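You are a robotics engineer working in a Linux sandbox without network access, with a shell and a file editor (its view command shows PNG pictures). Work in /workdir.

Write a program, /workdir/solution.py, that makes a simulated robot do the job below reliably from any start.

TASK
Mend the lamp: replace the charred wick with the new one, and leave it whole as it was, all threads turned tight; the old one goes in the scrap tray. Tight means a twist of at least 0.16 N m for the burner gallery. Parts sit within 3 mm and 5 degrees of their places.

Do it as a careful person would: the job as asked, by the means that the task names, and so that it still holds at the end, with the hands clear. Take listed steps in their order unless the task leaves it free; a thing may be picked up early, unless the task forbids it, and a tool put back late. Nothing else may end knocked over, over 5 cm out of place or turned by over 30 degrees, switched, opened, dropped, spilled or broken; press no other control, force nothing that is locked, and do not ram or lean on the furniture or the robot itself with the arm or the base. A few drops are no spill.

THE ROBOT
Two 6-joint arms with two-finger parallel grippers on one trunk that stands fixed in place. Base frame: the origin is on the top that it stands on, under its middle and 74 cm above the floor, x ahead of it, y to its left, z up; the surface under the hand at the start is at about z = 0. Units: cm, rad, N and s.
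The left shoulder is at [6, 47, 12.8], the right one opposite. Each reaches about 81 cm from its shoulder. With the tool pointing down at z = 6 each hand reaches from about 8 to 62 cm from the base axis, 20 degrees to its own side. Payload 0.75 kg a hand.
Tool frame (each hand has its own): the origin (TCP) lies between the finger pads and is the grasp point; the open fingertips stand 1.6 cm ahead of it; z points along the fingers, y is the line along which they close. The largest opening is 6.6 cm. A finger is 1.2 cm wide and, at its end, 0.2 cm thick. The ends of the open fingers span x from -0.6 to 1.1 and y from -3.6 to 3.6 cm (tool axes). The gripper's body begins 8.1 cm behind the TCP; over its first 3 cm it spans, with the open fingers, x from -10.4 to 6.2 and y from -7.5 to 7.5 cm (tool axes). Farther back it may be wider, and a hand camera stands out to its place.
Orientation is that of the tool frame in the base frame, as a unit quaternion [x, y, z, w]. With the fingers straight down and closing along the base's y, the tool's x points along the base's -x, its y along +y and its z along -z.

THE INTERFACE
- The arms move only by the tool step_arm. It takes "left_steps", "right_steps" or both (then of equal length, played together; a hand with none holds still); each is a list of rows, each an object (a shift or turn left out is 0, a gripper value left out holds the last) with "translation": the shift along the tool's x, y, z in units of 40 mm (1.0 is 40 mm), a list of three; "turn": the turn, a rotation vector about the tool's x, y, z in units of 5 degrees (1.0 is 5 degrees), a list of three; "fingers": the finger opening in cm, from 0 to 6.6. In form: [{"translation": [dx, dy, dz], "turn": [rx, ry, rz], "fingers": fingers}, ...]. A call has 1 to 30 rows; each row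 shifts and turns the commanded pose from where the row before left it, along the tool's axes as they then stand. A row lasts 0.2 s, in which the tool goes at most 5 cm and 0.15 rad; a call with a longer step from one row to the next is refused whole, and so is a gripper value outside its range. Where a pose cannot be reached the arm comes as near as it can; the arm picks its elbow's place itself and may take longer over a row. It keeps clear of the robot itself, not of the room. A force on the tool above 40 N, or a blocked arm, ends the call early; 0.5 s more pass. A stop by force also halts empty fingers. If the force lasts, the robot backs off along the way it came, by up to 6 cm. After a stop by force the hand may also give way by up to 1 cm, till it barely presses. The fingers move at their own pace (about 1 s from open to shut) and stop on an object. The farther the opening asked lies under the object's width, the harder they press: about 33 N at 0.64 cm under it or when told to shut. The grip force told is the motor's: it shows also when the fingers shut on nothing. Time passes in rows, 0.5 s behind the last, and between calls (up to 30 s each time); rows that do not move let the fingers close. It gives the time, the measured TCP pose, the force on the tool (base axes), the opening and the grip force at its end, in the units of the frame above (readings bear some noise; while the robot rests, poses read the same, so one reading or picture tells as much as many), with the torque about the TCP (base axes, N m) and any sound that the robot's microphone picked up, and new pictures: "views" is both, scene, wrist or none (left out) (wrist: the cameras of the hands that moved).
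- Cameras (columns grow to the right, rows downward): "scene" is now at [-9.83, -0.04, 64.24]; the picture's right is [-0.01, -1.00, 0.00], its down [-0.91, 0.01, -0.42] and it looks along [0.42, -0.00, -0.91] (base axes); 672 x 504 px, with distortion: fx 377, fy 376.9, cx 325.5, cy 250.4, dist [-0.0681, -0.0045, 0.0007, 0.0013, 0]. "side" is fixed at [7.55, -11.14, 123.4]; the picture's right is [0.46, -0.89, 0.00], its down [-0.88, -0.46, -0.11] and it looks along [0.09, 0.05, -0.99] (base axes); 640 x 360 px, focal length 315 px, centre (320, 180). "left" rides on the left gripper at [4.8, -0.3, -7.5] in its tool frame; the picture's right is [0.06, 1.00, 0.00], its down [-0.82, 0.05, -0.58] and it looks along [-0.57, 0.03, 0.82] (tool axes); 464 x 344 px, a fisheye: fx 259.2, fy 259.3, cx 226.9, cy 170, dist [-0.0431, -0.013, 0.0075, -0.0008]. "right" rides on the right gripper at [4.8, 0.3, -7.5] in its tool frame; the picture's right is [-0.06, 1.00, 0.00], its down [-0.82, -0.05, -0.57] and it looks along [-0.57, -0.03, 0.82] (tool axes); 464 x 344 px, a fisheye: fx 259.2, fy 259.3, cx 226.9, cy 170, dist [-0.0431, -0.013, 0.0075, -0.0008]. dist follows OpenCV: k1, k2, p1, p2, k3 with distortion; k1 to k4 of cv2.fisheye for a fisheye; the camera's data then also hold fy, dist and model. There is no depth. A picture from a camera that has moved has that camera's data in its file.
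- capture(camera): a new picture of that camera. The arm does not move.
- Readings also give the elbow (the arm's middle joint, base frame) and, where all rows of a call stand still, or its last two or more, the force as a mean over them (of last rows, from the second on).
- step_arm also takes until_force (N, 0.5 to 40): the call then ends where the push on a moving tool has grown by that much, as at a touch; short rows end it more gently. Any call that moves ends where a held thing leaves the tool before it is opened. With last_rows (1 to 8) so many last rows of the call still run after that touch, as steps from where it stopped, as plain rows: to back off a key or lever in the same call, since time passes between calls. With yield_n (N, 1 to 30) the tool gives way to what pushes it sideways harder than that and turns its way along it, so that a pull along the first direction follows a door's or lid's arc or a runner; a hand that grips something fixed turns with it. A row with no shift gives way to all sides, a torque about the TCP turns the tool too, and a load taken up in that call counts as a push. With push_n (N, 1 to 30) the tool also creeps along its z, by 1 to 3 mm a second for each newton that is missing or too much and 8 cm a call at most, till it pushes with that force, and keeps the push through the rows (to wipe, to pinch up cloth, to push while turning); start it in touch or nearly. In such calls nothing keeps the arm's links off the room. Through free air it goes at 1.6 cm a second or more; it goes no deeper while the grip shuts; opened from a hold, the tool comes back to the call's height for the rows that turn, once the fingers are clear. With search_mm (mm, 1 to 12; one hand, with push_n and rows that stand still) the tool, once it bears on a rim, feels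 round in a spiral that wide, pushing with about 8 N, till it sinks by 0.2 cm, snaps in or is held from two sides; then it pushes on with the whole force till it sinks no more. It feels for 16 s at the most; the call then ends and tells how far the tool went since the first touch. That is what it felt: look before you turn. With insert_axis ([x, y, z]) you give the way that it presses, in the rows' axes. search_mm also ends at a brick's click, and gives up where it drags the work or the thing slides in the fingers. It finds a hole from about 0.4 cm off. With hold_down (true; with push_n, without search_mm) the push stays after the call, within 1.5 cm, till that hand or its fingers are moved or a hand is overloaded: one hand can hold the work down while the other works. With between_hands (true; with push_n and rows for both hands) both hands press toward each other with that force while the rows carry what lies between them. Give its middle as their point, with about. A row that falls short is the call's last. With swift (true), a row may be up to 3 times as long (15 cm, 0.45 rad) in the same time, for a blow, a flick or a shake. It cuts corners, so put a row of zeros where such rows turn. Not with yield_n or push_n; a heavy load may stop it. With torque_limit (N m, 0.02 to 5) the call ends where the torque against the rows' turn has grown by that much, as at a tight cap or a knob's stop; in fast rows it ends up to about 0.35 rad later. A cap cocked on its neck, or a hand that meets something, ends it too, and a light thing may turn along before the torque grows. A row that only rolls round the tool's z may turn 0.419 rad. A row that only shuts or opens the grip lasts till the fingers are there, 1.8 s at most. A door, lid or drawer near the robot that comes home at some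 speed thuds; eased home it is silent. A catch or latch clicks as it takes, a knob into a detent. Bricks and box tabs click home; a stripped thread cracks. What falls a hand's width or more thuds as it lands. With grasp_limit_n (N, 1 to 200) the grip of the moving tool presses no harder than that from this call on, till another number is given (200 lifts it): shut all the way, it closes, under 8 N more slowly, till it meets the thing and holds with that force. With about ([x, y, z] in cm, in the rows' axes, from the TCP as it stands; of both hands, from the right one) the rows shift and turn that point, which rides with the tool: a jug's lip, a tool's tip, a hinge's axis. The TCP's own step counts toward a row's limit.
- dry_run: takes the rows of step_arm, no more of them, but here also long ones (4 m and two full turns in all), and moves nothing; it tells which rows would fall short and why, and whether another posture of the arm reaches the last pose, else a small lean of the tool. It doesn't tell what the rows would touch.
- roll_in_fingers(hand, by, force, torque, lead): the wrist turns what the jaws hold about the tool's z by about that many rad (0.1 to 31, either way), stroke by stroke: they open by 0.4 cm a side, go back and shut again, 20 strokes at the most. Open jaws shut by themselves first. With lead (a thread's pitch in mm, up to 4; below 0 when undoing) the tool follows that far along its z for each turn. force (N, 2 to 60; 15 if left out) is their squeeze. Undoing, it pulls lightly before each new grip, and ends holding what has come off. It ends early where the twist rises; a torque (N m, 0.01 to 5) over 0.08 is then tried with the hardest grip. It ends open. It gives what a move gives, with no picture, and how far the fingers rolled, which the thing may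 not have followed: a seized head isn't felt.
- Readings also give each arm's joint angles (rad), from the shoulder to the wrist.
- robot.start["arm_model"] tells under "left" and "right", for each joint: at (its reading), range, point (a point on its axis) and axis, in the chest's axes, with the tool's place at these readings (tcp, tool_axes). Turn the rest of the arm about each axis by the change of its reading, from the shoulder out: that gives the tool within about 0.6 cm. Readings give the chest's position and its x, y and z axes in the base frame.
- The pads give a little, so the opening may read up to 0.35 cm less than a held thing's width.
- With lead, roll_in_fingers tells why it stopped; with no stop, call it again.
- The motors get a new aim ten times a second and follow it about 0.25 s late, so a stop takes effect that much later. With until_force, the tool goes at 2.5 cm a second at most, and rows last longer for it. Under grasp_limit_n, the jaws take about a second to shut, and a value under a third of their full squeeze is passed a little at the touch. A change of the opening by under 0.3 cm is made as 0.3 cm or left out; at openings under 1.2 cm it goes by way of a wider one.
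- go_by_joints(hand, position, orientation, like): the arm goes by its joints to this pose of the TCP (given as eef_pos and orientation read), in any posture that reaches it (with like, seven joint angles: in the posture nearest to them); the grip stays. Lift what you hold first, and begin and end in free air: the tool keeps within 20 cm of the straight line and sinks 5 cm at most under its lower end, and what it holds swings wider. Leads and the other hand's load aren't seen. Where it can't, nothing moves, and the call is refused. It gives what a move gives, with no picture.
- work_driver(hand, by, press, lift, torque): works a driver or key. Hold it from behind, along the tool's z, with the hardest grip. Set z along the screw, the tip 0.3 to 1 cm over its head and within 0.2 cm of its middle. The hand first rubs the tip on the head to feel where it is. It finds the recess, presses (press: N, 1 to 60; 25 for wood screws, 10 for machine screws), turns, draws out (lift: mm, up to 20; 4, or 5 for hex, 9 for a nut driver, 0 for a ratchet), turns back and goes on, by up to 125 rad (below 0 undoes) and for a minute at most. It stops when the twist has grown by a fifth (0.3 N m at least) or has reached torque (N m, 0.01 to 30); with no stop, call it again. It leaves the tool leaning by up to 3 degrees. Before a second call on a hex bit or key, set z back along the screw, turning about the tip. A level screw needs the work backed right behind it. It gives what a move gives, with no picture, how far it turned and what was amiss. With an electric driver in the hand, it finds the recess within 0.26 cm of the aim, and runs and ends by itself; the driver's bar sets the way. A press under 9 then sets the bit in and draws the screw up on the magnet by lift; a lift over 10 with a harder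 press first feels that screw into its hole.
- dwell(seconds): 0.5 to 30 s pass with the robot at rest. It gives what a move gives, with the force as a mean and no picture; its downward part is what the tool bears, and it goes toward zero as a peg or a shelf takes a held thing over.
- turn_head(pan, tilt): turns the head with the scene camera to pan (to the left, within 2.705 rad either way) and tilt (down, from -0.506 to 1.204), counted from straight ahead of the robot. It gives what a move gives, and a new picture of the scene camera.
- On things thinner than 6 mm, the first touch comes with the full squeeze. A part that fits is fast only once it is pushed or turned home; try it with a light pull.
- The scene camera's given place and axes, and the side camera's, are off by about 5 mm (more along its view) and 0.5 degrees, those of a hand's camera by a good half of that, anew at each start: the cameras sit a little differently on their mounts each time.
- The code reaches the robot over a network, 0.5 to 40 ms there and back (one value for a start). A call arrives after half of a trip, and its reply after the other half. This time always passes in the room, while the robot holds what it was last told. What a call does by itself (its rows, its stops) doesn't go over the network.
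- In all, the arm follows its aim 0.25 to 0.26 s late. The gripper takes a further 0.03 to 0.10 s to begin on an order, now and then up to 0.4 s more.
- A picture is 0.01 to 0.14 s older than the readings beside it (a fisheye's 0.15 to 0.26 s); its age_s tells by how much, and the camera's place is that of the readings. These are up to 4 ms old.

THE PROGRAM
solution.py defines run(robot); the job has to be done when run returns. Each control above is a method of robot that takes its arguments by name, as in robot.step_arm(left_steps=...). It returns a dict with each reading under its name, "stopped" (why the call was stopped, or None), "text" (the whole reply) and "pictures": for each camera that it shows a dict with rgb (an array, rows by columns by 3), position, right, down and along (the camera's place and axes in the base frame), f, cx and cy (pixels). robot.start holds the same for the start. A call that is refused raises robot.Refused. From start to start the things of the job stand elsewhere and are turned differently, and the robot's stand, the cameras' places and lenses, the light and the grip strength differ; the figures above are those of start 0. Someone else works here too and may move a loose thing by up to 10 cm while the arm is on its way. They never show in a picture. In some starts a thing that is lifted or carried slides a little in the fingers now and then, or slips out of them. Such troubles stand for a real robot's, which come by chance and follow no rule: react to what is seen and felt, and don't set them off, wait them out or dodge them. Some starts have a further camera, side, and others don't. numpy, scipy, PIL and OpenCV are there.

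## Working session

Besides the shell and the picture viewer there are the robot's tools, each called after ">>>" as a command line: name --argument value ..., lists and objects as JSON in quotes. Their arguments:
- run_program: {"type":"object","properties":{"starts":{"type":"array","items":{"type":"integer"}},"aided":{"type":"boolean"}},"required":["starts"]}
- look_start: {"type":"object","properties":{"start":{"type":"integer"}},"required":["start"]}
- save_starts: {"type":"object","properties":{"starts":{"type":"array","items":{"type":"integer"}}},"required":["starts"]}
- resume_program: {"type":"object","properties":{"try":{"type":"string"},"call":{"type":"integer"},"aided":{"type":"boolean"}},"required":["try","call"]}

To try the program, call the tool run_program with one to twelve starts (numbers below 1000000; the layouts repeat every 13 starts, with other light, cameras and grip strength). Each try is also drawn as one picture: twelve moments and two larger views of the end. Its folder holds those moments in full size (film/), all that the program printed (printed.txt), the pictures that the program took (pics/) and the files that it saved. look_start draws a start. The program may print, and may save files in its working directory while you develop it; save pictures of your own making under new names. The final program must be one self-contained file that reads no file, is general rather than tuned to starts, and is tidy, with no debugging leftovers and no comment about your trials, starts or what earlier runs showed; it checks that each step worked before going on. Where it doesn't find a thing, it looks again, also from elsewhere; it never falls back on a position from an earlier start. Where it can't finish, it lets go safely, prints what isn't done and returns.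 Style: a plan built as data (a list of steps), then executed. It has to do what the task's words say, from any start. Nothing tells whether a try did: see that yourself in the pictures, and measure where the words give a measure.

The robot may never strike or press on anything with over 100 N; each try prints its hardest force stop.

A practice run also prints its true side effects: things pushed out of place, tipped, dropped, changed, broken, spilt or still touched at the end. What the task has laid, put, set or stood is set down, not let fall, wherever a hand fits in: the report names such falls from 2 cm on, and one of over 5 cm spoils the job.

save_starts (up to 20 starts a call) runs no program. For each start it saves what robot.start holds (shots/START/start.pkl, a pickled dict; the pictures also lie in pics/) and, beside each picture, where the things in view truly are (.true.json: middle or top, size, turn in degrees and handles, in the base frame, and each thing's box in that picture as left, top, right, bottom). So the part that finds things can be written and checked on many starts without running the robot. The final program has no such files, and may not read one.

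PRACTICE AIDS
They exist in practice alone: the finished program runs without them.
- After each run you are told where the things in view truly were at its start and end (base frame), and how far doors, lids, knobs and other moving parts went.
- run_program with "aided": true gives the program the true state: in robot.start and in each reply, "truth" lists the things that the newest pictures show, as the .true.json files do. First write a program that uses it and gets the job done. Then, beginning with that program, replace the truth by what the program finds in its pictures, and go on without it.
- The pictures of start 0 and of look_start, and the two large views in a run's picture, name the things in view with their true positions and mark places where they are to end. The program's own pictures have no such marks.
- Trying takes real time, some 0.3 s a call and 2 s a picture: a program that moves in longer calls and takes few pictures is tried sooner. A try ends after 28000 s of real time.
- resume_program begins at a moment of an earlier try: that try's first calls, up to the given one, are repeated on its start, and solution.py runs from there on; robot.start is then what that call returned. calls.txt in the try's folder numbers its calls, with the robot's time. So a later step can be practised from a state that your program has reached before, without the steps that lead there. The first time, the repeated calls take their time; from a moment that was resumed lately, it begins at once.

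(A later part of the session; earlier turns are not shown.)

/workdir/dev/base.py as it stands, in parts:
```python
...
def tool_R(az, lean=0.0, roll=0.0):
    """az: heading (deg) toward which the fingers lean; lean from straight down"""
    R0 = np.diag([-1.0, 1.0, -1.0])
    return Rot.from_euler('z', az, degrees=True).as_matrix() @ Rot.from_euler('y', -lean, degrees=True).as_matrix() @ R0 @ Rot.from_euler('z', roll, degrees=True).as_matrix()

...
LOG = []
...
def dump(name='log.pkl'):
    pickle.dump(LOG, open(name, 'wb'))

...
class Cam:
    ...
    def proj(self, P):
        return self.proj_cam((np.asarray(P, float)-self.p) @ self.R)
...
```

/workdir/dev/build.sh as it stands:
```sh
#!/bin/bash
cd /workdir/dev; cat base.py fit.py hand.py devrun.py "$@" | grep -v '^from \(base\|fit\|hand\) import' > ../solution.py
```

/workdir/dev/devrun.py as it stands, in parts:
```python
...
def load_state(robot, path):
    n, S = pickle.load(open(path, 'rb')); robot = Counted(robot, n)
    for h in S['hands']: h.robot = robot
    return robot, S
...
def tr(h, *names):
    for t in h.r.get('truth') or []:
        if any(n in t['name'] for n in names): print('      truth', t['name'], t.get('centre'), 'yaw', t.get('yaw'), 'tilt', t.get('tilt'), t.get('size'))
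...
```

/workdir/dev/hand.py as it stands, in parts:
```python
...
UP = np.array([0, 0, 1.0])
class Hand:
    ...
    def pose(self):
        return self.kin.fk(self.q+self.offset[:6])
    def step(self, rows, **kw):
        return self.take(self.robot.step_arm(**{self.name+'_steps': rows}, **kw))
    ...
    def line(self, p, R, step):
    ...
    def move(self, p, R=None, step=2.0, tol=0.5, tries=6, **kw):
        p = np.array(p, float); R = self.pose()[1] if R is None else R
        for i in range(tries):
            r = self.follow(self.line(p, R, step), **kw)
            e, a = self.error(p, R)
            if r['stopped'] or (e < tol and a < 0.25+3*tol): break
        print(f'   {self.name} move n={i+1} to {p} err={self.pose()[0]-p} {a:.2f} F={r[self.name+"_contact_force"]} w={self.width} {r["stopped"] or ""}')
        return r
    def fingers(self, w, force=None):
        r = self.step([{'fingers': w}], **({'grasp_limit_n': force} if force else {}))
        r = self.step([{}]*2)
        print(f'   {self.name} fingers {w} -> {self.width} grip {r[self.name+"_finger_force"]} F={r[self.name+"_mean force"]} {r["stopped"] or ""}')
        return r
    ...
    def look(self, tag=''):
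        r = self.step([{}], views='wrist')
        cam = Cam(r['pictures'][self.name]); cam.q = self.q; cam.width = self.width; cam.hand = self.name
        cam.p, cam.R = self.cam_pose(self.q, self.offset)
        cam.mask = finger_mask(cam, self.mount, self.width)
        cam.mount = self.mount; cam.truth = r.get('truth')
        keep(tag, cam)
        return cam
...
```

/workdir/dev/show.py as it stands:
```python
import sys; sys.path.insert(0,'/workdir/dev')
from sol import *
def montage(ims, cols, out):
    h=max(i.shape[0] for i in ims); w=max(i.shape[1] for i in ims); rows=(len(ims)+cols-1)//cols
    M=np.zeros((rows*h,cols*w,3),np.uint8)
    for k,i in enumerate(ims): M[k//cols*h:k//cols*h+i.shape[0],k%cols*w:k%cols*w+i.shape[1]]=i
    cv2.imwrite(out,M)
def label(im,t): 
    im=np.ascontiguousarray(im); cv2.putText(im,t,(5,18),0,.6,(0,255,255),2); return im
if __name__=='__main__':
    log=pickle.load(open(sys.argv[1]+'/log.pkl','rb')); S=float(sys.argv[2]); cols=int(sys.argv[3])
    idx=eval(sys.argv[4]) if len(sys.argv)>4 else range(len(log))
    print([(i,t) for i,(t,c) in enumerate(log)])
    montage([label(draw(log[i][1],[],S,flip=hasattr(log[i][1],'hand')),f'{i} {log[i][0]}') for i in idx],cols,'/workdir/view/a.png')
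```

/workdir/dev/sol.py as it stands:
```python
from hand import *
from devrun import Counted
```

```bash
cd /workdir && cat runs/009_start0/printed.txt | cut -c1-170
```

```text
   left move n=1 to [16.85  2.69 24.  ] err=[-0.4  -0.13  0.22] 0.62 F=[-2.8, 13.6, -6.1] w=6.6 
   left move n=5 to [17.85 -1.42 18.75] err=[-0.1   0.07  0.03] 0.10 F=[2.1, -7.9, 3.9] w=6.6 
lamp [17.99 -1.03 13.87] [1.77 0.02] 144 0.8520710059171598
   left move n=6 to [18.04 -1.25 15.62] err=[ 0.05 -0.01 -0.08] 0.21 F=[-0.4, 2.2, -5.6] w=6.6 
   left fingers 0 -> 3.38 grip 33.0 F=[1.92, -8.21, 0.03] 
== state grip at call 127
0 [0. 0. 0.] [0.21, -1.49, -5.71] 3.38 None left_eef_pos: [17.78, -1.24, 15.79]
      truth lamp base [17.8, -1.2, 7.0] yaw -109.0 tilt 0 [16.5, 16.5, 14.0]
      truth flame spreader [17.8, -1.2, 13.9] yaw -109.0 tilt 0 [3.6, 3.6, 3.3]
1 [-0.01  0.04 -0.01] [-2.13, 6.23, -12.18] 3.38 None left_eef_pos: [17.78, -1.22, 15.8]
      truth lamp base [17.7, -1.2, 7.0] yaw -109.0 tilt 0 [16.5, 16.5, 14.0]
      truth flame spreader [17.7, -1.1, 13.9] yaw -109.0 tilt 0 [3.6, 3.6, 3.3]
2 [-0.06  0.38  0.03] [-3.89, 13.57, -16.05] 3.38 None left_eef_pos: [17.74, -0.86, 15.8]
      truth lamp base [17.7, -0.8, 7.0] yaw -110.0 tilt 0 [16.5, 16.5, 14.0]
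      truth flame spreader [17.7, -0.8, 13.9] yaw -110.0 tilt 0 [3.6, 3.6, 3.3]
3 [-0.07  0.45  0.07] [-5.46, 19.0, -18.43] 3.38 None left_eef_pos: [17.72, -0.82, 15.85]
      truth lamp base [17.7, -0.6, 7.1] yaw -110.0 tilt 0 [16.5, 16.5, 14.0]
      truth flame spreader [17.7, -0.7, 13.9] yaw -110.0 tilt 0 [3.6, 3.6, 3.3]
4 [-0.08  0.47  0.22] [-5.14, 17.56, -18.79] 3.38 None left_eef_pos: [17.73, -0.75, 15.95]
      truth lamp base [17.7, -0.6, 7.2] yaw -110.0 tilt 1 [16.5, 16.5, 14.0]
      truth flame spreader [17.7, -0.7, 14.0] yaw -110.0 tilt 1 [3.6, 3.6, 3.3]
5 [-0.08  0.48  0.33] [-4.29, 15.16, -20.27] 3.38 None left_eef_pos: [17.75, -0.75, 16.03]
      truth lamp base [17.7, -0.6, 7.2] yaw -110.0 tilt 1 [16.5, 16.5, 14.0]
      truth flame spreader [17.7, -0.6, 14.1] yaw -110.0 tilt 1 [3.6, 3.6, 3.3]
6 [-0.11  0.59  0.25] [-3.9, 13.51, -20.77] 3.38 None left_eef_pos: [17.7, -0.66, 16.06]
      truth lamp base [17.6, -0.4, 7.3] yaw -110.0 tilt 1 [16.5, 16.5, 14.0]
      truth flame spreader [17.6, -0.5, 14.1] yaw -110.0 tilt 1 [3.6, 3.6, 3.3]
7 [-0.11  0.59  0.42] [-3.79, 13.34, -21.27] 3.38 None left_eef_pos: [17.71, -0.65, 16.21]
      truth lamp base [17.6, -0.4, 7.4] yaw -110.0 tilt 1 [16.5, 16.5, 14.0]
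      truth flame spreader [17.6, -0.5, 14.3] yaw -110.0 tilt 1 [3.6, 3.6, 3.3]
8 [-0.09  0.5   0.79] [-4.35, 14.72, -20.84] 3.38 None left_eef_pos: [17.75, -0.71, 16.57]
      truth lamp base [17.7, -0.5, 7.8] yaw -110.0 tilt 1 [16.5, 16.5, 14.0]
      truth flame spreader [17.7, -0.6, 14.6] yaw -110.0 tilt 1 [3.6, 3.6, 3.3]
9 [-0.09  0.5   1.09] [-4.23, 15.21, -21.0] 3.38 None left_eef_pos: [17.74, -0.75, 16.9]
      truth lamp base [17.7, -0.5, 8.1] yaw -110.0 tilt 1 [16.5, 16.5, 14.0]
      truth flame spreader [17.7, -0.6, 15.0] yaw -110.0 tilt 1 [3.6, 3.6, 3.3]
10 [-0.09  0.51  1.29] [-3.84, 14.55, -21.37] 3.38 None left_eef_pos: [17.75, -0.71, 17.09]
      truth lamp base [17.7, -0.5, 8.3] yaw -110.0 tilt 1 [16.5, 16.5, 14.0]
      truth flame spreader [17.7, -0.6, 15.2] yaw -110.0 tilt 1 [3.6, 3.6, 3.3]
11 [-0.08  0.5   1.47] [-3.54, 13.4, -21.35] 3.38 None left_eef_pos: [17.75, -0.7, 17.21]
      truth lamp base [17.7, -0.5, 8.4] yaw -110.0 tilt 1 [16.5, 16.5, 14.0]
      truth flame spreader [17.7, -0.6, 15.3] yaw -110.0 tilt 1 [3.6, 3.6, 3.3]
12 [-0.09  0.53  1.71] [-3.2, 13.13, -21.63] 3.38 None left_eef_pos: [17.76, -0.7, 17.49]
      truth lamp base [17.7, -0.5, 8.7] yaw -110.0 tilt 1 [16.5, 16.5, 14.0]
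      truth flame spreader [17.7, -0.6, 15.6] yaw -110.0 tilt 1 [3.6, 3.6, 3.3]
13 [-0.08  0.5   2.04] [-3.68, 13.67, -21.8] 3.38 None left_eef_pos: [17.77, -0.74, 17.81]
      truth lamp base [17.7, -0.5, 9.0] yaw -110.0 tilt 1 [16.5, 16.5, 14.0]
      truth flame spreader [17.7, -0.6, 15.9] yaw -110.0 tilt 1 [3.6, 3.6, 3.3]
== state lifted at call 142
```

```bash
cd /workdir && cat > dev/e8.py <<'EOF'
def run(robot):
    robot, S = load_state(robot, '/workdir/runs/009_start0/state_grip.pkl')
    L, Rt = S['hands']; lamp = S['lamp']
    try:
        h = Rt
        for p, az, lean in (([22, -33, 12], -12, 60), ([24, -42, 14], -12, 60)):
            h.move(p, tool_R(az, lean), tries=1); h.look('leaflet')
        h = L
        for sgn in (-1, -1, -1, -1, 1, 1, 1, 1, 1, 1):
            h.step([{'translation': [0, 0, 0], 'turn': (h.pose()[1].T @ UP*-sgn).tolist()}]*2+[{}]*2, views='wrist', about=[.35, 0, .7])
            print(sgn, h.r['left_torque'], h.r['left_mean force'], h.width, h.r['stopped']); tr(h, 'spreader', 'base')
        h.look('lifted')
        print(robot.start.keys())
        print(L.kin.rng)
    finally:
        dump()
EOF
dev/build.sh e8.py
```

```text
(no output)
```

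>>> resume_program --try "009_start0" --call 127 --aided true

```text
start 0: the program ran to its end; ended at 199 s after 15 calls; force stops 0; side effects: ol spreader is still touched; picture: runs/010_start0/film.png
truly, at the start (base frame, cm): lamp base middle [17.8, -1.2, 7.0], turned -109.0 degrees; new wick middle [1.2, -15.1, 1.8], turned -102.0 degrees; lamp chimney middle [17.8, -1.2, 17.9], turned -109.0 degrees; lamp shade middle [17.8, -1.2, 17.3], turned -109.0 degrees; flame spreader middle [17.8, -1.2, 13.9], turned -109.0 degrees; scrap top [10.9, -23.5, 0.4], turned -89.0 degrees; leaflet middle [38.3, -39.1, 13.3], turned -102.0 degrees; scrap tray middle [10.9, -23.5, 1.1], turned -89.0 degrees
truly, at the end (base frame, cm): lamp base middle [17.8, -0.9, 7.0], turned -128.0 degrees; new wick middle [1.2, -15.1, 1.8], turned -102.0 degrees; lamp chimney middle [32.0, 15.7, 6.8], turned -85.0 degrees; lamp shade middle [32.1, 31.9, 4.1], turned -63.0 degrees; burner gallery middle [17.8, -0.9, 11.2], turned -128.0 degrees; flame spreader middle [17.8, -0.9, 13.9], turned -128.0 degrees; charred wick middle [17.8, -0.9, 12.2], turned -128.0 degrees; scrap top [10.9, -23.5, 0.4], turned -89.0 degrees; leaflet middle [38.3, -39.1, 13.3], turned -102.0 degrees; wooden holder middle [14.5, 20.0, 0.8], turned -121.0 degrees; scrap tray middle [10.9, -23.5, 1.1], turned -89.0 degrees
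]
-1 [-0.09, -0.03, -0.42] [-0.85, 8.1, -3.41] 3.38 None
      truth lamp base [17.9, -1.0, 7.0] yaw -91.0 tilt 0 [16.5, 16.5, 14.0]
      truth flame spreader [17.9, -1.0, 13.9] yaw -91.0 tilt 0 [3.6, 3.6, 3.3]
-1 [-0.1, 0.01, -0.4] [-2.12, 15.55, -5.8] 3.38 None
      truth lamp base [18.1, -0.8, 7.0] yaw -81.0 tilt 0 [16.5, 16.5, 14.0]
      truth flame spreader [18.1, -0.8, 13.9] yaw -81.0 tilt 0 [3.6, 3.6, 3.3]
-1 [-0.16, -0.08, -0.39] [-2.65, 17.25, -6.22] 3.38 None
      truth lamp base [18.0, -0.8, 7.0] yaw -71.0 tilt 0 [16.5, 16.5, 14.0]
      truth flame spreader [18.0, -0.8, 13.9] yaw -71.0 tilt 0 [3.6, 3.6, 3.3]
1 [0.26, 0.01, 0.53] [0.16, -4.71, -0.32] 3.38 None
      truth lamp base [17.9, -1.1, 7.0] yaw -79.0 tilt 0 [16.5, 16.5, 14.0]
      truth flame spreader [17.9, -1.1, 13.9] yaw -79.0 tilt 0 [3.6, 3.6, 3.3]
1 [-0.13, -0.27, 0.57] [1.97, -11.38, 0.86] 3.38 None
      truth lamp base [18.0, -1.4, 7.0] yaw -88.0 tilt 0 [16.5, 16.5, 14.0]
      truth flame spreader [18.0, -1.4, 13.9] yaw -89.0 tilt 0 [3.6, 3.6, 3.3]
1 [0.19, -0.05, 0.65] [2.12, -16.01, 0.23] 3.38 None
      truth lamp base [17.9, -1.5, 7.0] yaw -98.0 tilt 0 [16.5, 16.5, 14.0]
      truth flame spreader [17.9, -1.5, 13.9] yaw -98.0 tilt 0 [3.6, 3.6, 3.3]
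1 [0.11, -0.07, 0.54] [1.47, -11.9, -2.35] 3.38 None
      truth lamp base [17.9, -1.4, 7.0] yaw -108.0 tilt 0 [16.5, 16.5, 14.0]
      truth flame spreader [17.9, -1.4, 13.9] yaw -108.0 tilt 0 [3.6, 3.6, 3.3]
1 [-0.25, -0.06, 0.41] [-0.56, -1.23, -7.47] 3.38 None
      truth lamp base [17.9, -1.2, 7.0] yaw -118.0 tilt 0 [16.5, 16.5, 14.0]
      truth flame spreader [17.9, -1.2, 13.9] yaw -119.0 tilt 0 [3.6, 3.6, 3.3]
1 [-0.25, -0.14, 0.32] [-5.23, 15.11, -6.39] 3.38 None
      truth lamp base [17.8, -0.9, 7.0] yaw -128.0 tilt 0 [16.5, 16.5, 14.0]
      truth flame spreader [17.8, -0.9, 13.9] yaw -128.0 tilt 0 [3.6, 3.6, 3.3]
dict_keys(['stopped', 'text', 't', 'left_eef_pos', 'left_orientation', 'left_contact_force', 'left_mean force', 'left_torque', 'left_gripper_width', 'left_finger_force', 'left_joint angles', 'left_elbow', 'right_eef_pos', 'right_orientation', 'right_contact_force', 'right_mean force', 'right_torque', 'right_gripper_width', 'right_finger_force', 'right_joint angles', 'right_elbow', "left joints allow a turn about the tool's z of", 'chest position', 'chest axes', 'head pan, tilt', 'truth', 'pictures', 'arm_model'])
[[-3.05  3.05]
 [-1.82  1.22]
 [ 0.03  3.11]
 [-3.05  3.05]
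 [-1.83  2.2 ]
 [-3.05  3.05]]
```

```bash
cd /workdir && cat runs/010_start0/printed.txt | cut -c1-170 | head -24; python3 dev/show.py runs/010_start0 2.1 2 "[0,1]"
```

```text
   right move n=1 to [ 22. -33.  12.] err=[ 0.12 -0.08 -0.02] 0.51 F=[-0.6, 1.8, 2.6] w=6.6 
   right move n=1 to [ 24. -42.  14.] err=[-0.04 -0.02 -0.01] 0.50 F=[0.0, 4.1, 3.3] w=6.6 
-1 [0.01, 0.35, -0.32] [-0.46, 4.22, -1.32] 3.38 None
      truth lamp base [17.8, -1.0, 7.0] yaw -101.0 tilt 0 [16.5, 16.5, 14.0]
      truth flame spreader [17.8, -1.0, 13.9] yaw -100.0 tilt 0 [3.6, 3.6, 3.3]
-1 [-0.09, -0.03, -0.42] [-0.85, 8.1, -3.41] 3.38 None
      truth lamp base [17.9, -1.0, 7.0] yaw -91.0 tilt 0 [16.5, 16.5, 14.0]
      truth flame spreader [17.9, -1.0, 13.9] yaw -91.0 tilt 0 [3.6, 3.6, 3.3]
-1 [-0.1, 0.01, -0.4] [-2.12, 15.55, -5.8] 3.38 None
      truth lamp base [18.1, -0.8, 7.0] yaw -81.0 tilt 0 [16.5, 16.5, 14.0]
      truth flame spreader [18.1, -0.8, 13.9] yaw -81.0 tilt 0 [3.6, 3.6, 3.3]
-1 [-0.16, -0.08, -0.39] [-2.65, 17.25, -6.22] 3.38 None
      truth lamp base [18.0, -0.8, 7.0] yaw -71.0 tilt 0 [16.5, 16.5, 14.0]
      truth flame spreader [18.0, -0.8, 13.9] yaw -71.0 tilt 0 [3.6, 3.6, 3.3]
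1 [0.26, 0.01, 0.53] [0.16, -4.71, -0.32] 3.38 None
      truth lamp base [17.9, -1.1, 7.0] yaw -79.0 tilt 0 [16.5, 16.5, 14.0]
      truth flame spreader [17.9, -1.1, 13.9] yaw -79.0 tilt 0 [3.6, 3.6, 3.3]
1 [-0.13, -0.27, 0.57] [1.97, -11.38, 0.86] 3.38 None
      truth lamp base [18.0, -1.4, 7.0] yaw -88.0 tilt 0 [16.5, 16.5, 14.0]
      truth flame spreader [18.0, -1.4, 13.9] yaw -89.0 tilt 0 [3.6, 3.6, 3.3]
1 [0.19, -0.05, 0.65] [2.12, -16.01, 0.23] 3.38 None
      truth lamp base [17.9, -1.5, 7.0] yaw -98.0 tilt 0 [16.5, 16.5, 14.0]
      truth flame spreader [17.9, -1.5, 13.9] yaw -98.0 tilt 0 [3.6, 3.6, 3.3]
1 [0.11, -0.07, 0.54] [1.47, -11.9, -2.35] 3.38 None
[(0, 'leaflet'), (1, 'leaflet'), (2, 'lifted')]
```

View /workdir/view/a.png

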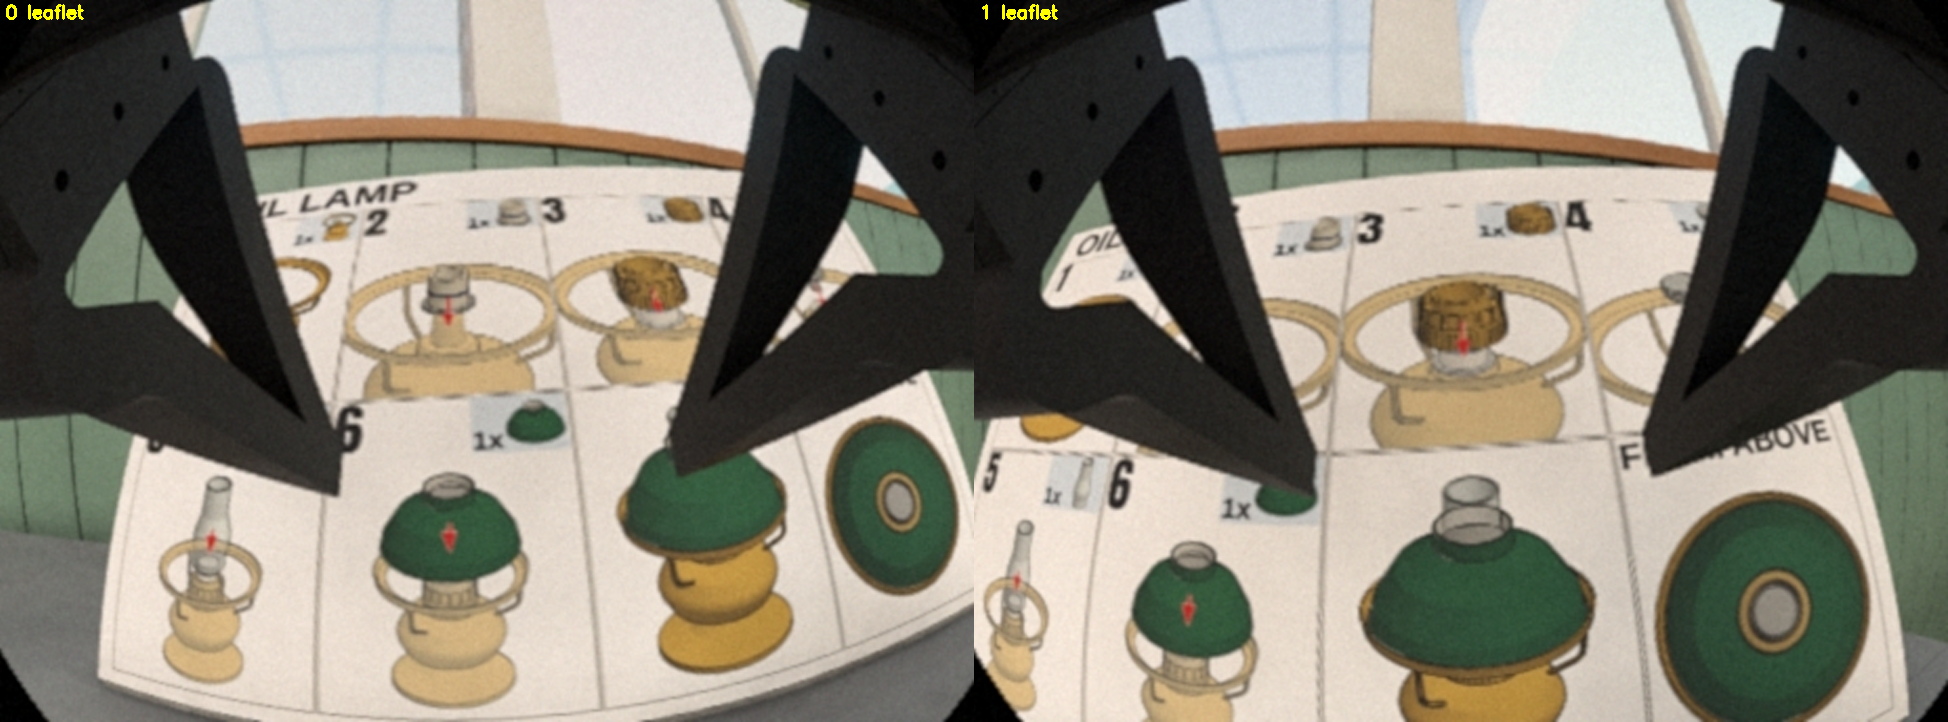

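```bash
cd /workdir && cat > dev/e9.py <<'EOF'
def run(robot):
    robot, S = load_state(robot, '/workdir/runs/008_start0/state_chimney.pkl')
    L, Rt = S['hands']; lamp = S['lamp']
    try:
        Rt.move([22, -22, 26], tool_R(70, 55), tries=1)
        for roll, w in ((0, 6.6), (0, 0), (90, 0), (90, 6.6)):
            L.move([30, 12, 24], tool_R(-70, 0, roll), tries=1); L.fingers(w)
            cam = Rt.look('hand'); cam.other = L.pose()
    finally:
        dump()
EOF
dev/build.sh e9.py
```

```text
(no output)
```

>>> resume_program --try "008_start0" --call 110 --aided true

```text
start 0: the program ran to its end; ended at 182 s after 17 calls; force stops 0; side effects: none; picture: runs/011_start0/film.png
truly, at the start (base frame, cm): lamp base middle [17.8, -1.2, 7.0], turned -109.0 degrees; new wick middle [1.2, -15.1, 1.8], turned -102.0 degrees; lamp chimney middle [17.8, -1.2, 17.9], turned -109.0 degrees; lamp shade middle [17.8, -1.2, 17.3], turned -109.0 degrees; flame spreader middle [17.8, -1.2, 13.9], turned -109.0 degrees; scrap top [10.9, -23.5, 0.4], turned -89.0 degrees; leaflet middle [38.3, -39.1, 13.3], turned -102.0 degrees; scrap tray middle [10.9, -23.5, 1.1], turned -89.0 degrees
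truly, at the end (base frame, cm): lamp base middle [17.8, -1.2, 7.0], turned -109.0 degrees; new wick middle [1.2, -15.1, 1.8], turned -102.0 degrees; lamp chimney middle [32.0, 15.7, 6.8], turned -85.0 degrees; lamp shade middle [32.1, 31.9, 4.1], turned -63.0 degrees; burner gallery middle [17.8, -1.2, 11.2], turned -109.0 degrees; flame spreader middle [17.8, -1.2, 13.9], turned -109.0 degrees; charred wick middle [17.8, -1.2, 12.2], turned -109.0 degrees; scrap top [10.9, -23.5, 0.4], turned -89.0 degrees; scrap tray middle [10.9, -23.5, 1.1], turned -89.0 degrees; leaflet middle [38.3, -39.1, 13.3], turned -102.0 degrees; wooden holder middle [14.5, 20.0, 0.8], turned -121.0 degrees
   right move n=1 to [ 22. -22.  26.] err=[ 0.02 -0.07 -0.15] 0.41 F=[0.3, 1.1, 4.9] w=6.6 
   left move n=1 to [30. 12. 24.] err=[-0.18 -0.31  0.27] 0.37 F=[-8.0, 10.6, -7.2] w=6.6 
   left fingers 6.6 -> 6.6 grip 0.0 F=[-6.92, 10.36, -6.17] 
   left move n=1 to [30. 12. 24.] err=[ 0.19  0.05 -0.29] 0.27 F=[8.2, -12.0, 5.6] w=6.6 
   left fingers 0 -> 0.0 grip 0.1 F=[6.53, -9.49, 2.93] 
   left move n=1 to [30. 12. 24.] err=[-0.13 -0.04  0.07] 0.08 F=[1.6, -1.9, -3.7] w=0.0 
   left fingers 0 -> 0.0 grip 0.1 F=[2.1, -3.12, -1.64] 
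   left move n=1 to [30. 12. 24.] err=[-0.01  0.1   0.01] 0.14 F=[0.5, -2.3, 4.1] w=0.0 
   left fingers 6.6 -> 6.55 grip 0.0 F=[1.35, -2.73, 4.39]
```

```bash
cd /workdir && cat > /tmp/v.py <<'EOF'
import sys; sys.path.insert(0,'/workdir/dev')
from show import *
log=pickle.load(open('/workdir/runs/011_start0/log.pkl','rb')); ims=[]
for i,(t,cam) in enumerate(log):
    p,R=cam.other; ax=1 if i<2 else 0
    a,z=np.meshgrid(np.arange(-14,14,1/18),np.arange(-28,4,1/18))
    P=p+a[...,None]*R[:,ax]+z[...,None]*R[:,2]; uv=cam.proj(P).astype(np.float32)
    im=cv2.remap(cam.rgb[...,::-1],uv[...,0],uv[...,1],cv2.INTER_CUBIC); im=(255*(im/255.)**.55).astype(np.uint8)
    for k in range(-14,14,2):
        cv2.line(im,((k+14)*18,0),((k+14)*18,600),(0,255,255) if k==0 else (160,160,0),1) if k%4==0 else None
        if k%4==0: cv2.putText(im,str(k),((k+14)*18,570),0,.5,(0,0,255),1)
    for k in range(-28,4,4): cv2.line(im,(0,(k+28)*18),(600,(k+28)*18),(160,160,0),1); cv2.putText(im,str(k),(0,(k+28)*18),0,.5,(0,0,255),1)
    ims.append(im); print(R.T@(cam.p-p))
montage(ims,4,'/workdir/view/a.png')
EOF
python3 /tmp/v.py
```

```text
[-35.9  -24.91  -2.23]
[-35.92 -25.75  -2.89]
[-25.2   36.09  -2.15]
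[-25.4   36.19  -2.53]
```

View /workdir/view/a.png

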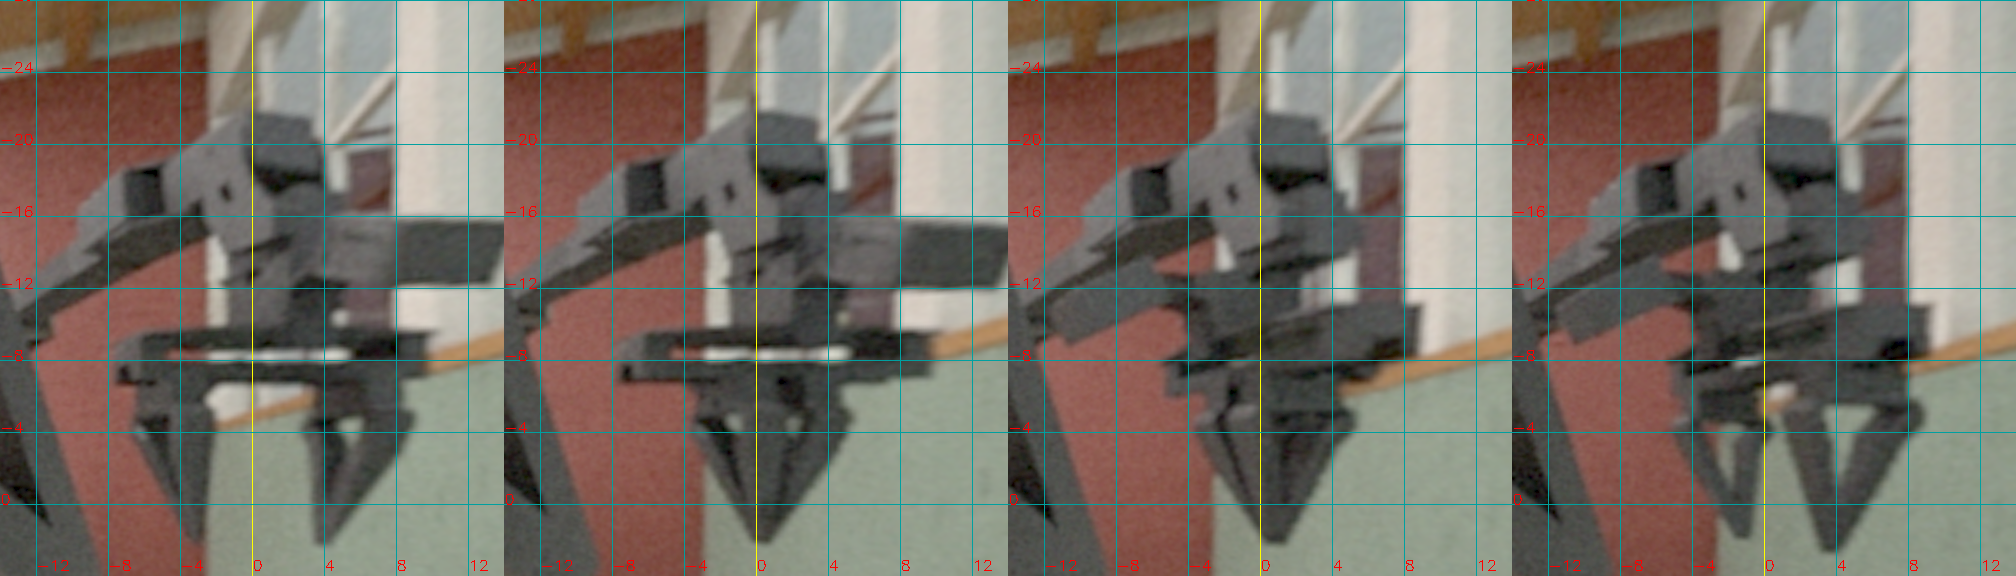

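```bash
cd /workdir && cat > dev/e9.py <<'EOF'
def run(robot):
    robot, S = load_state(robot, '/workdir/runs/008_start0/state_chimney.pkl')
    L, Rt = S['hands']; lamp = S['lamp']
    try:
        Rt.move([26, -10, 26], tool_R(70, 55), tries=1)
        c = Rt.look().p; az = np.degrees(np.arctan2(c[1]-12, c[0]-32)); LOG.clear()
        for roll, w in ((0, 6.6), (0, 0), (90, 0), (-90, 0)):
            L.move([32, 14, 19], tool_R(az, 0, roll), tries=1); L.fingers(w)
            cam = Rt.look('hand'); cam.other = L.pose()
    finally:
        dump()
EOF
dev/build.sh e9.py; sed -i 's/011_start0/012_start0/' /tmp/v.py
```

```text
(no output)
```

>>> resume_program --try "008_start0" --call 110 --aided true

```text
start 0: the program ran to its end; ended at 191 s after 19 calls; force stops 0; side effects: none; picture: runs/012_start0/film.png
truly, at the start (base frame, cm): lamp base middle [17.8, -1.2, 7.0], turned -109.0 degrees; new wick middle [1.2, -15.1, 1.8], turned -102.0 degrees; lamp chimney middle [17.8, -1.2, 17.9], turned -109.0 degrees; lamp shade middle [17.8, -1.2, 17.3], turned -109.0 degrees; flame spreader middle [17.8, -1.2, 13.9], turned -109.0 degrees; scrap top [10.9, -23.5, 0.4], turned -89.0 degrees; leaflet middle [38.3, -39.1, 13.3], turned -102.0 degrees; scrap tray middle [10.9, -23.5, 1.1], turned -89.0 degrees
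truly, at the end (base frame, cm): lamp base middle [17.8, -1.2, 7.0], turned -109.0 degrees; new wick middle [1.2, -15.1, 1.8], turned -102.0 degrees; lamp chimney middle [32.0, 15.7, 6.8], turned -85.0 degrees; lamp shade middle [32.1, 31.9, 4.1], turned -63.0 degrees; burner gallery middle [17.8, -1.2, 11.2], turned -109.0 degrees; flame spreader middle [17.8, -1.2, 13.9], turned -109.0 degrees; charred wick middle [17.8, -1.2, 12.2], turned -109.0 degrees; scrap top [10.9, -23.5, 0.4], turned -89.0 degrees; wooden holder middle [14.5, 20.0, 0.8], turned -121.0 degrees; scrap tray middle [10.9, -23.5, 1.1], turned -89.0 degrees; leaflet middle [38.3, -39.1, 13.3], turned -102.0 degrees
   right move n=1 to [ 26. -10.  26.] err=[ 0.1  -0.15  0.02] 0.60 F=[-1.2, 1.9, 4.2] w=6.6 
   left move n=1 to [32. 14. 19.] err=[-0.14 -0.24  0.12] 0.44 F=[-8.0, 10.0, -4.6] w=6.6 
   left fingers 6.6 -> 6.6 grip 0.1 F=[-6.81, 9.15, -4.13] 
   left move n=1 to [32. 14. 19.] err=[ 0.09 -0.19 -0.12] 0.25 F=[8.3, -9.8, 3.2] w=6.6 
   left fingers 0 -> 0.0 grip 0.1 F=[3.18, -5.21, 0.1] 
   left move n=1 to [32. 14. 19.] err=[-0.07 -0.09  0.21] 0.34 F=[-1.2, 1.1, -5.4] w=0.0 
   left fingers 0 -> 0.0 grip 0.0 F=[-0.96, 0.72, -4.52] 
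   out of reach 1.5168799851134578 [32. 14. 19.]
   out of reach 3.479277142139516 [32. 14. 19.]
   out of reach 5.441737206589954 [32. 14. 19.]
   out of reach 7.404247554924982 [32. 14. 19.]
   out of reach 9.366795058213999 [32. 14. 19.]
   out of reach 11.329366208271525 [32. 14. 19.]
   out of reach 13.291947247975466 [32. 14. 19.]
   out of reach 15.25452430447268 [32. 14. 19.]
   out of reach 17.217083523934686 [32. 14. 19.]
   out of reach 19.179611206496734 [32. 14. 19.]
   out of reach 21.142093940001832 [32. 14. 19.]
   out of reach 23.10451873117506 [32. 14. 19.]
   out of reach 25.06687313287349 [32. 14. 19.]
   out of reach 27.029145366090027 [32. 14. 19.]
   out of reach 28.991324435429103 [32. 14. 19.]
   out of reach 30.953400236802576 [32. 14. 19.]
   out of reach 32.91536365611566 [32. 14. 19.]
   out of reach 34.87720665774705 [32. 14. 19.]
   out of reach 36.838922361754044 [32. 14. 19.]
   out of reach 38.800505109109395 [32. 14. 19.]
   out of reach 40.7619505151974 [32. 14. 19.]
   out of reach 42.72325551382075 [32. 14. 19.]
   out of reach 44.68441839814969 [32. 14. 19.]
   out of reach 46.64543887300708 [32. 14. 19.]
   out of reach 48.60631814457812 [32. 14. 19.]
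   out of reach 50.56705907024074 [32. 14. 19.]
   out of reach 52.52766624508293 [32. 14. 19.]
   left move n=1 to [32. 14. 19.] err=[-0.13 -0.15 -0.07] 154.28 F=[4.0, -6.3, 2.7] w=0.0 
   left fingers 0 -> 0.0 grip 0.1 F=[4.58, -7.31, 2.53]
```

```bash
cd /workdir && python3 /tmp/v.py
```

```text
[-33.65   0.87  -7.72]
[-33.86   0.35  -7.65]
[ 0.81 33.8  -7.28]
[15.38 30.07 -7.71]
```

View /workdir/view/a.png

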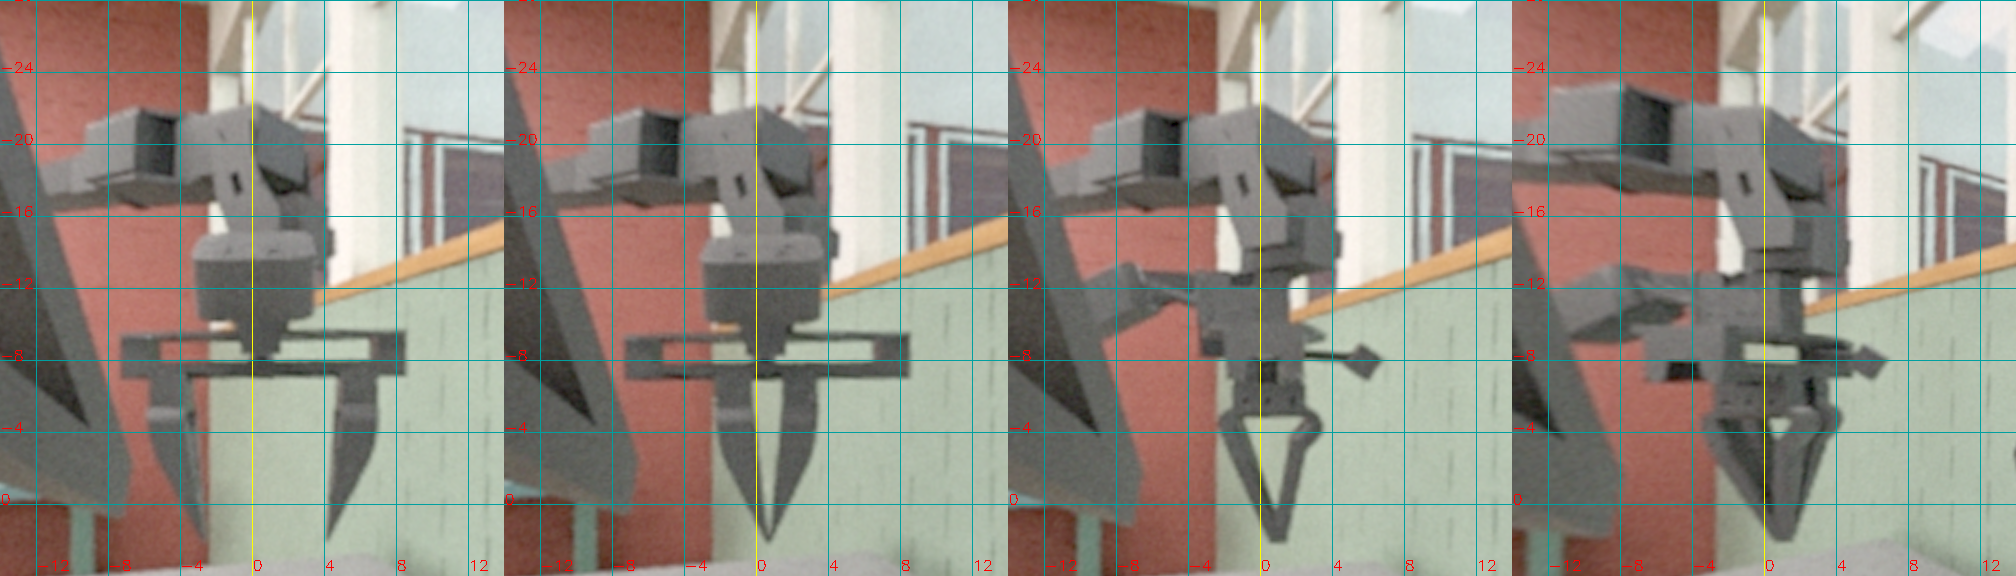

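```bash
cd /workdir && cat > /tmp/l.py <<'EOF'
import sys; sys.path.insert(0,'/workdir/dev')
from show import *
import json, glob
ims=[]
for s in range(13):
    st=pickle.load(open(f'/workdir/shots/{s}/start.pkl','rb'))
    T={}
    for f in glob.glob(f'/workdir/shots/{s}/pics/*.true.json'):
        for t in json.load(open(f))['things']: T[t['name']]=t
    print(s, ' '.join(f"{k.split()[-1]}={T[k]['centre'][:2]},{T[k]['yaw']:.0f}" for k in ('lamp base','new wick','scrap tray','leaflet','wooden holder') if k in T), list(st['pictures']))
    cam=Cam(st['pictures']['scene'])
    y,x=np.meshgrid(np.arange(70,-70,-1/3.5),np.arange(75,-30,-1/3.5))
    P=np.stack([x,y,0*x],-1); uv=cam.proj(P).astype(np.float32)
    im=cv2.remap(cam.rgb[...,::-1],uv[...,0],uv[...,1],cv2.INTER_LINEAR)
    for a in range(-20,71,10):
        for b in range(-60,61,10): cv2.circle(im,(int((70-b)*3.5),int((75-a)*3.5)),2 if a*b==0 else 1,(0,0,255),-1)
    ims.append(label(im,str(s)))
montage(ims,4,'/workdir/view/a.png')
EOF
python3 /tmp/l.py
```

```text
0 base=[17.8, -1.2],-109 wick=[1.2, -15.1],-102 tray=[10.9, -23.5],-89 leaflet=[38.3, -39.1],-102 ['scene', 'right', 'left', 'side']
1 base=[17.1, -6.9],-99 wick=[-2.1, -18.0],-76 tray=[21.6, -27.3],-114 leaflet=[45.0, -33.7],-78 ['scene', 'right', 'left', 'side']
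2 base=[18.0, -8.8],-88 wick=[4.2, -13.9],-99 tray=[14.4, -28.4],-76 leaflet=[50.6, -39.8],-91 ['scene', 'right', 'left', 'side']
3 base=[19.1, -0.7],-73 wick=[1.4, -8.6],-101 tray=[12.9, -20.6],-107 leaflet=[39.9, -39.5],-87 holder=[13.3, 26.4],-114 ['scene', 'right', 'left', 'side']
4 base=[17.7, 0.9],-81 wick=[2.1, -14.4],-80 tray=[21.6, -20.9],-111 leaflet=[43.4, -36.0],-90 holder=[15.3, 20.1],-70 ['scene', 'right', 'left', 'side']
5 base=[16.0, 3.3],-95 wick=[0.8, -15.4],-84 tray=[14.1, -19.5],-61 leaflet=[39.4, -35.1],-103 holder=[16.4, 31.2],-94 ['scene', 'right', 'left', 'side']
6 base=[16.2, -2.9],-82 wick=[-3.1, -12.8],-106 tray=[12.3, -20.6],-91 leaflet=[40.1, -37.0],-71 holder=[12.5, 26.7],-71 ['scene', 'right', 'left', 'side']
7 base=[16.2, -9.6],-75 wick=[-3.7, -19.5],-102 tray=[12.9, -30.7],-102 leaflet=[47.0, -36.1],-81 ['scene', 'right', 'left', 'side']
8 base=[17.4, 2.5],-109 wick=[-2.7, -14.2],-124 tray=[19.4, -19.3],-76 leaflet=[40.7, -38.4],-96 holder=[-3.2, 15.0],-65 ['scene', 'right', 'left', 'side']
9 base=[18.7, -0.7],-67 wick=[-0.5, -9.8],-117 tray=[12.5, -23.3],-81 leaflet=[40.4, -39.0],-80 ['scene', 'right', 'left', 'side']
10 base=[14.4, -5.5],-89 wick=[-7.4, -9.3],-106 tray=[10.9, -26.6],-98 leaflet=[37.4, -34.9],-94 ['scene', 'right', 'left', 'side']
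11 base=[16.4, -13.2],-89 wick=[6.1, -25.1],-91 tray=[19.0, -31.1],-99 leaflet=[43.7, -38.0],-94 ['scene', 'right', 'left', 'side']
12 base=[18.4, 1.1],-67 wick=[0.6, -18.5],-81 tray=[15.1, -20.6],-64 leaflet=[37.5, -37.7],-97 ['scene', 'right', 'left', 'side']
```

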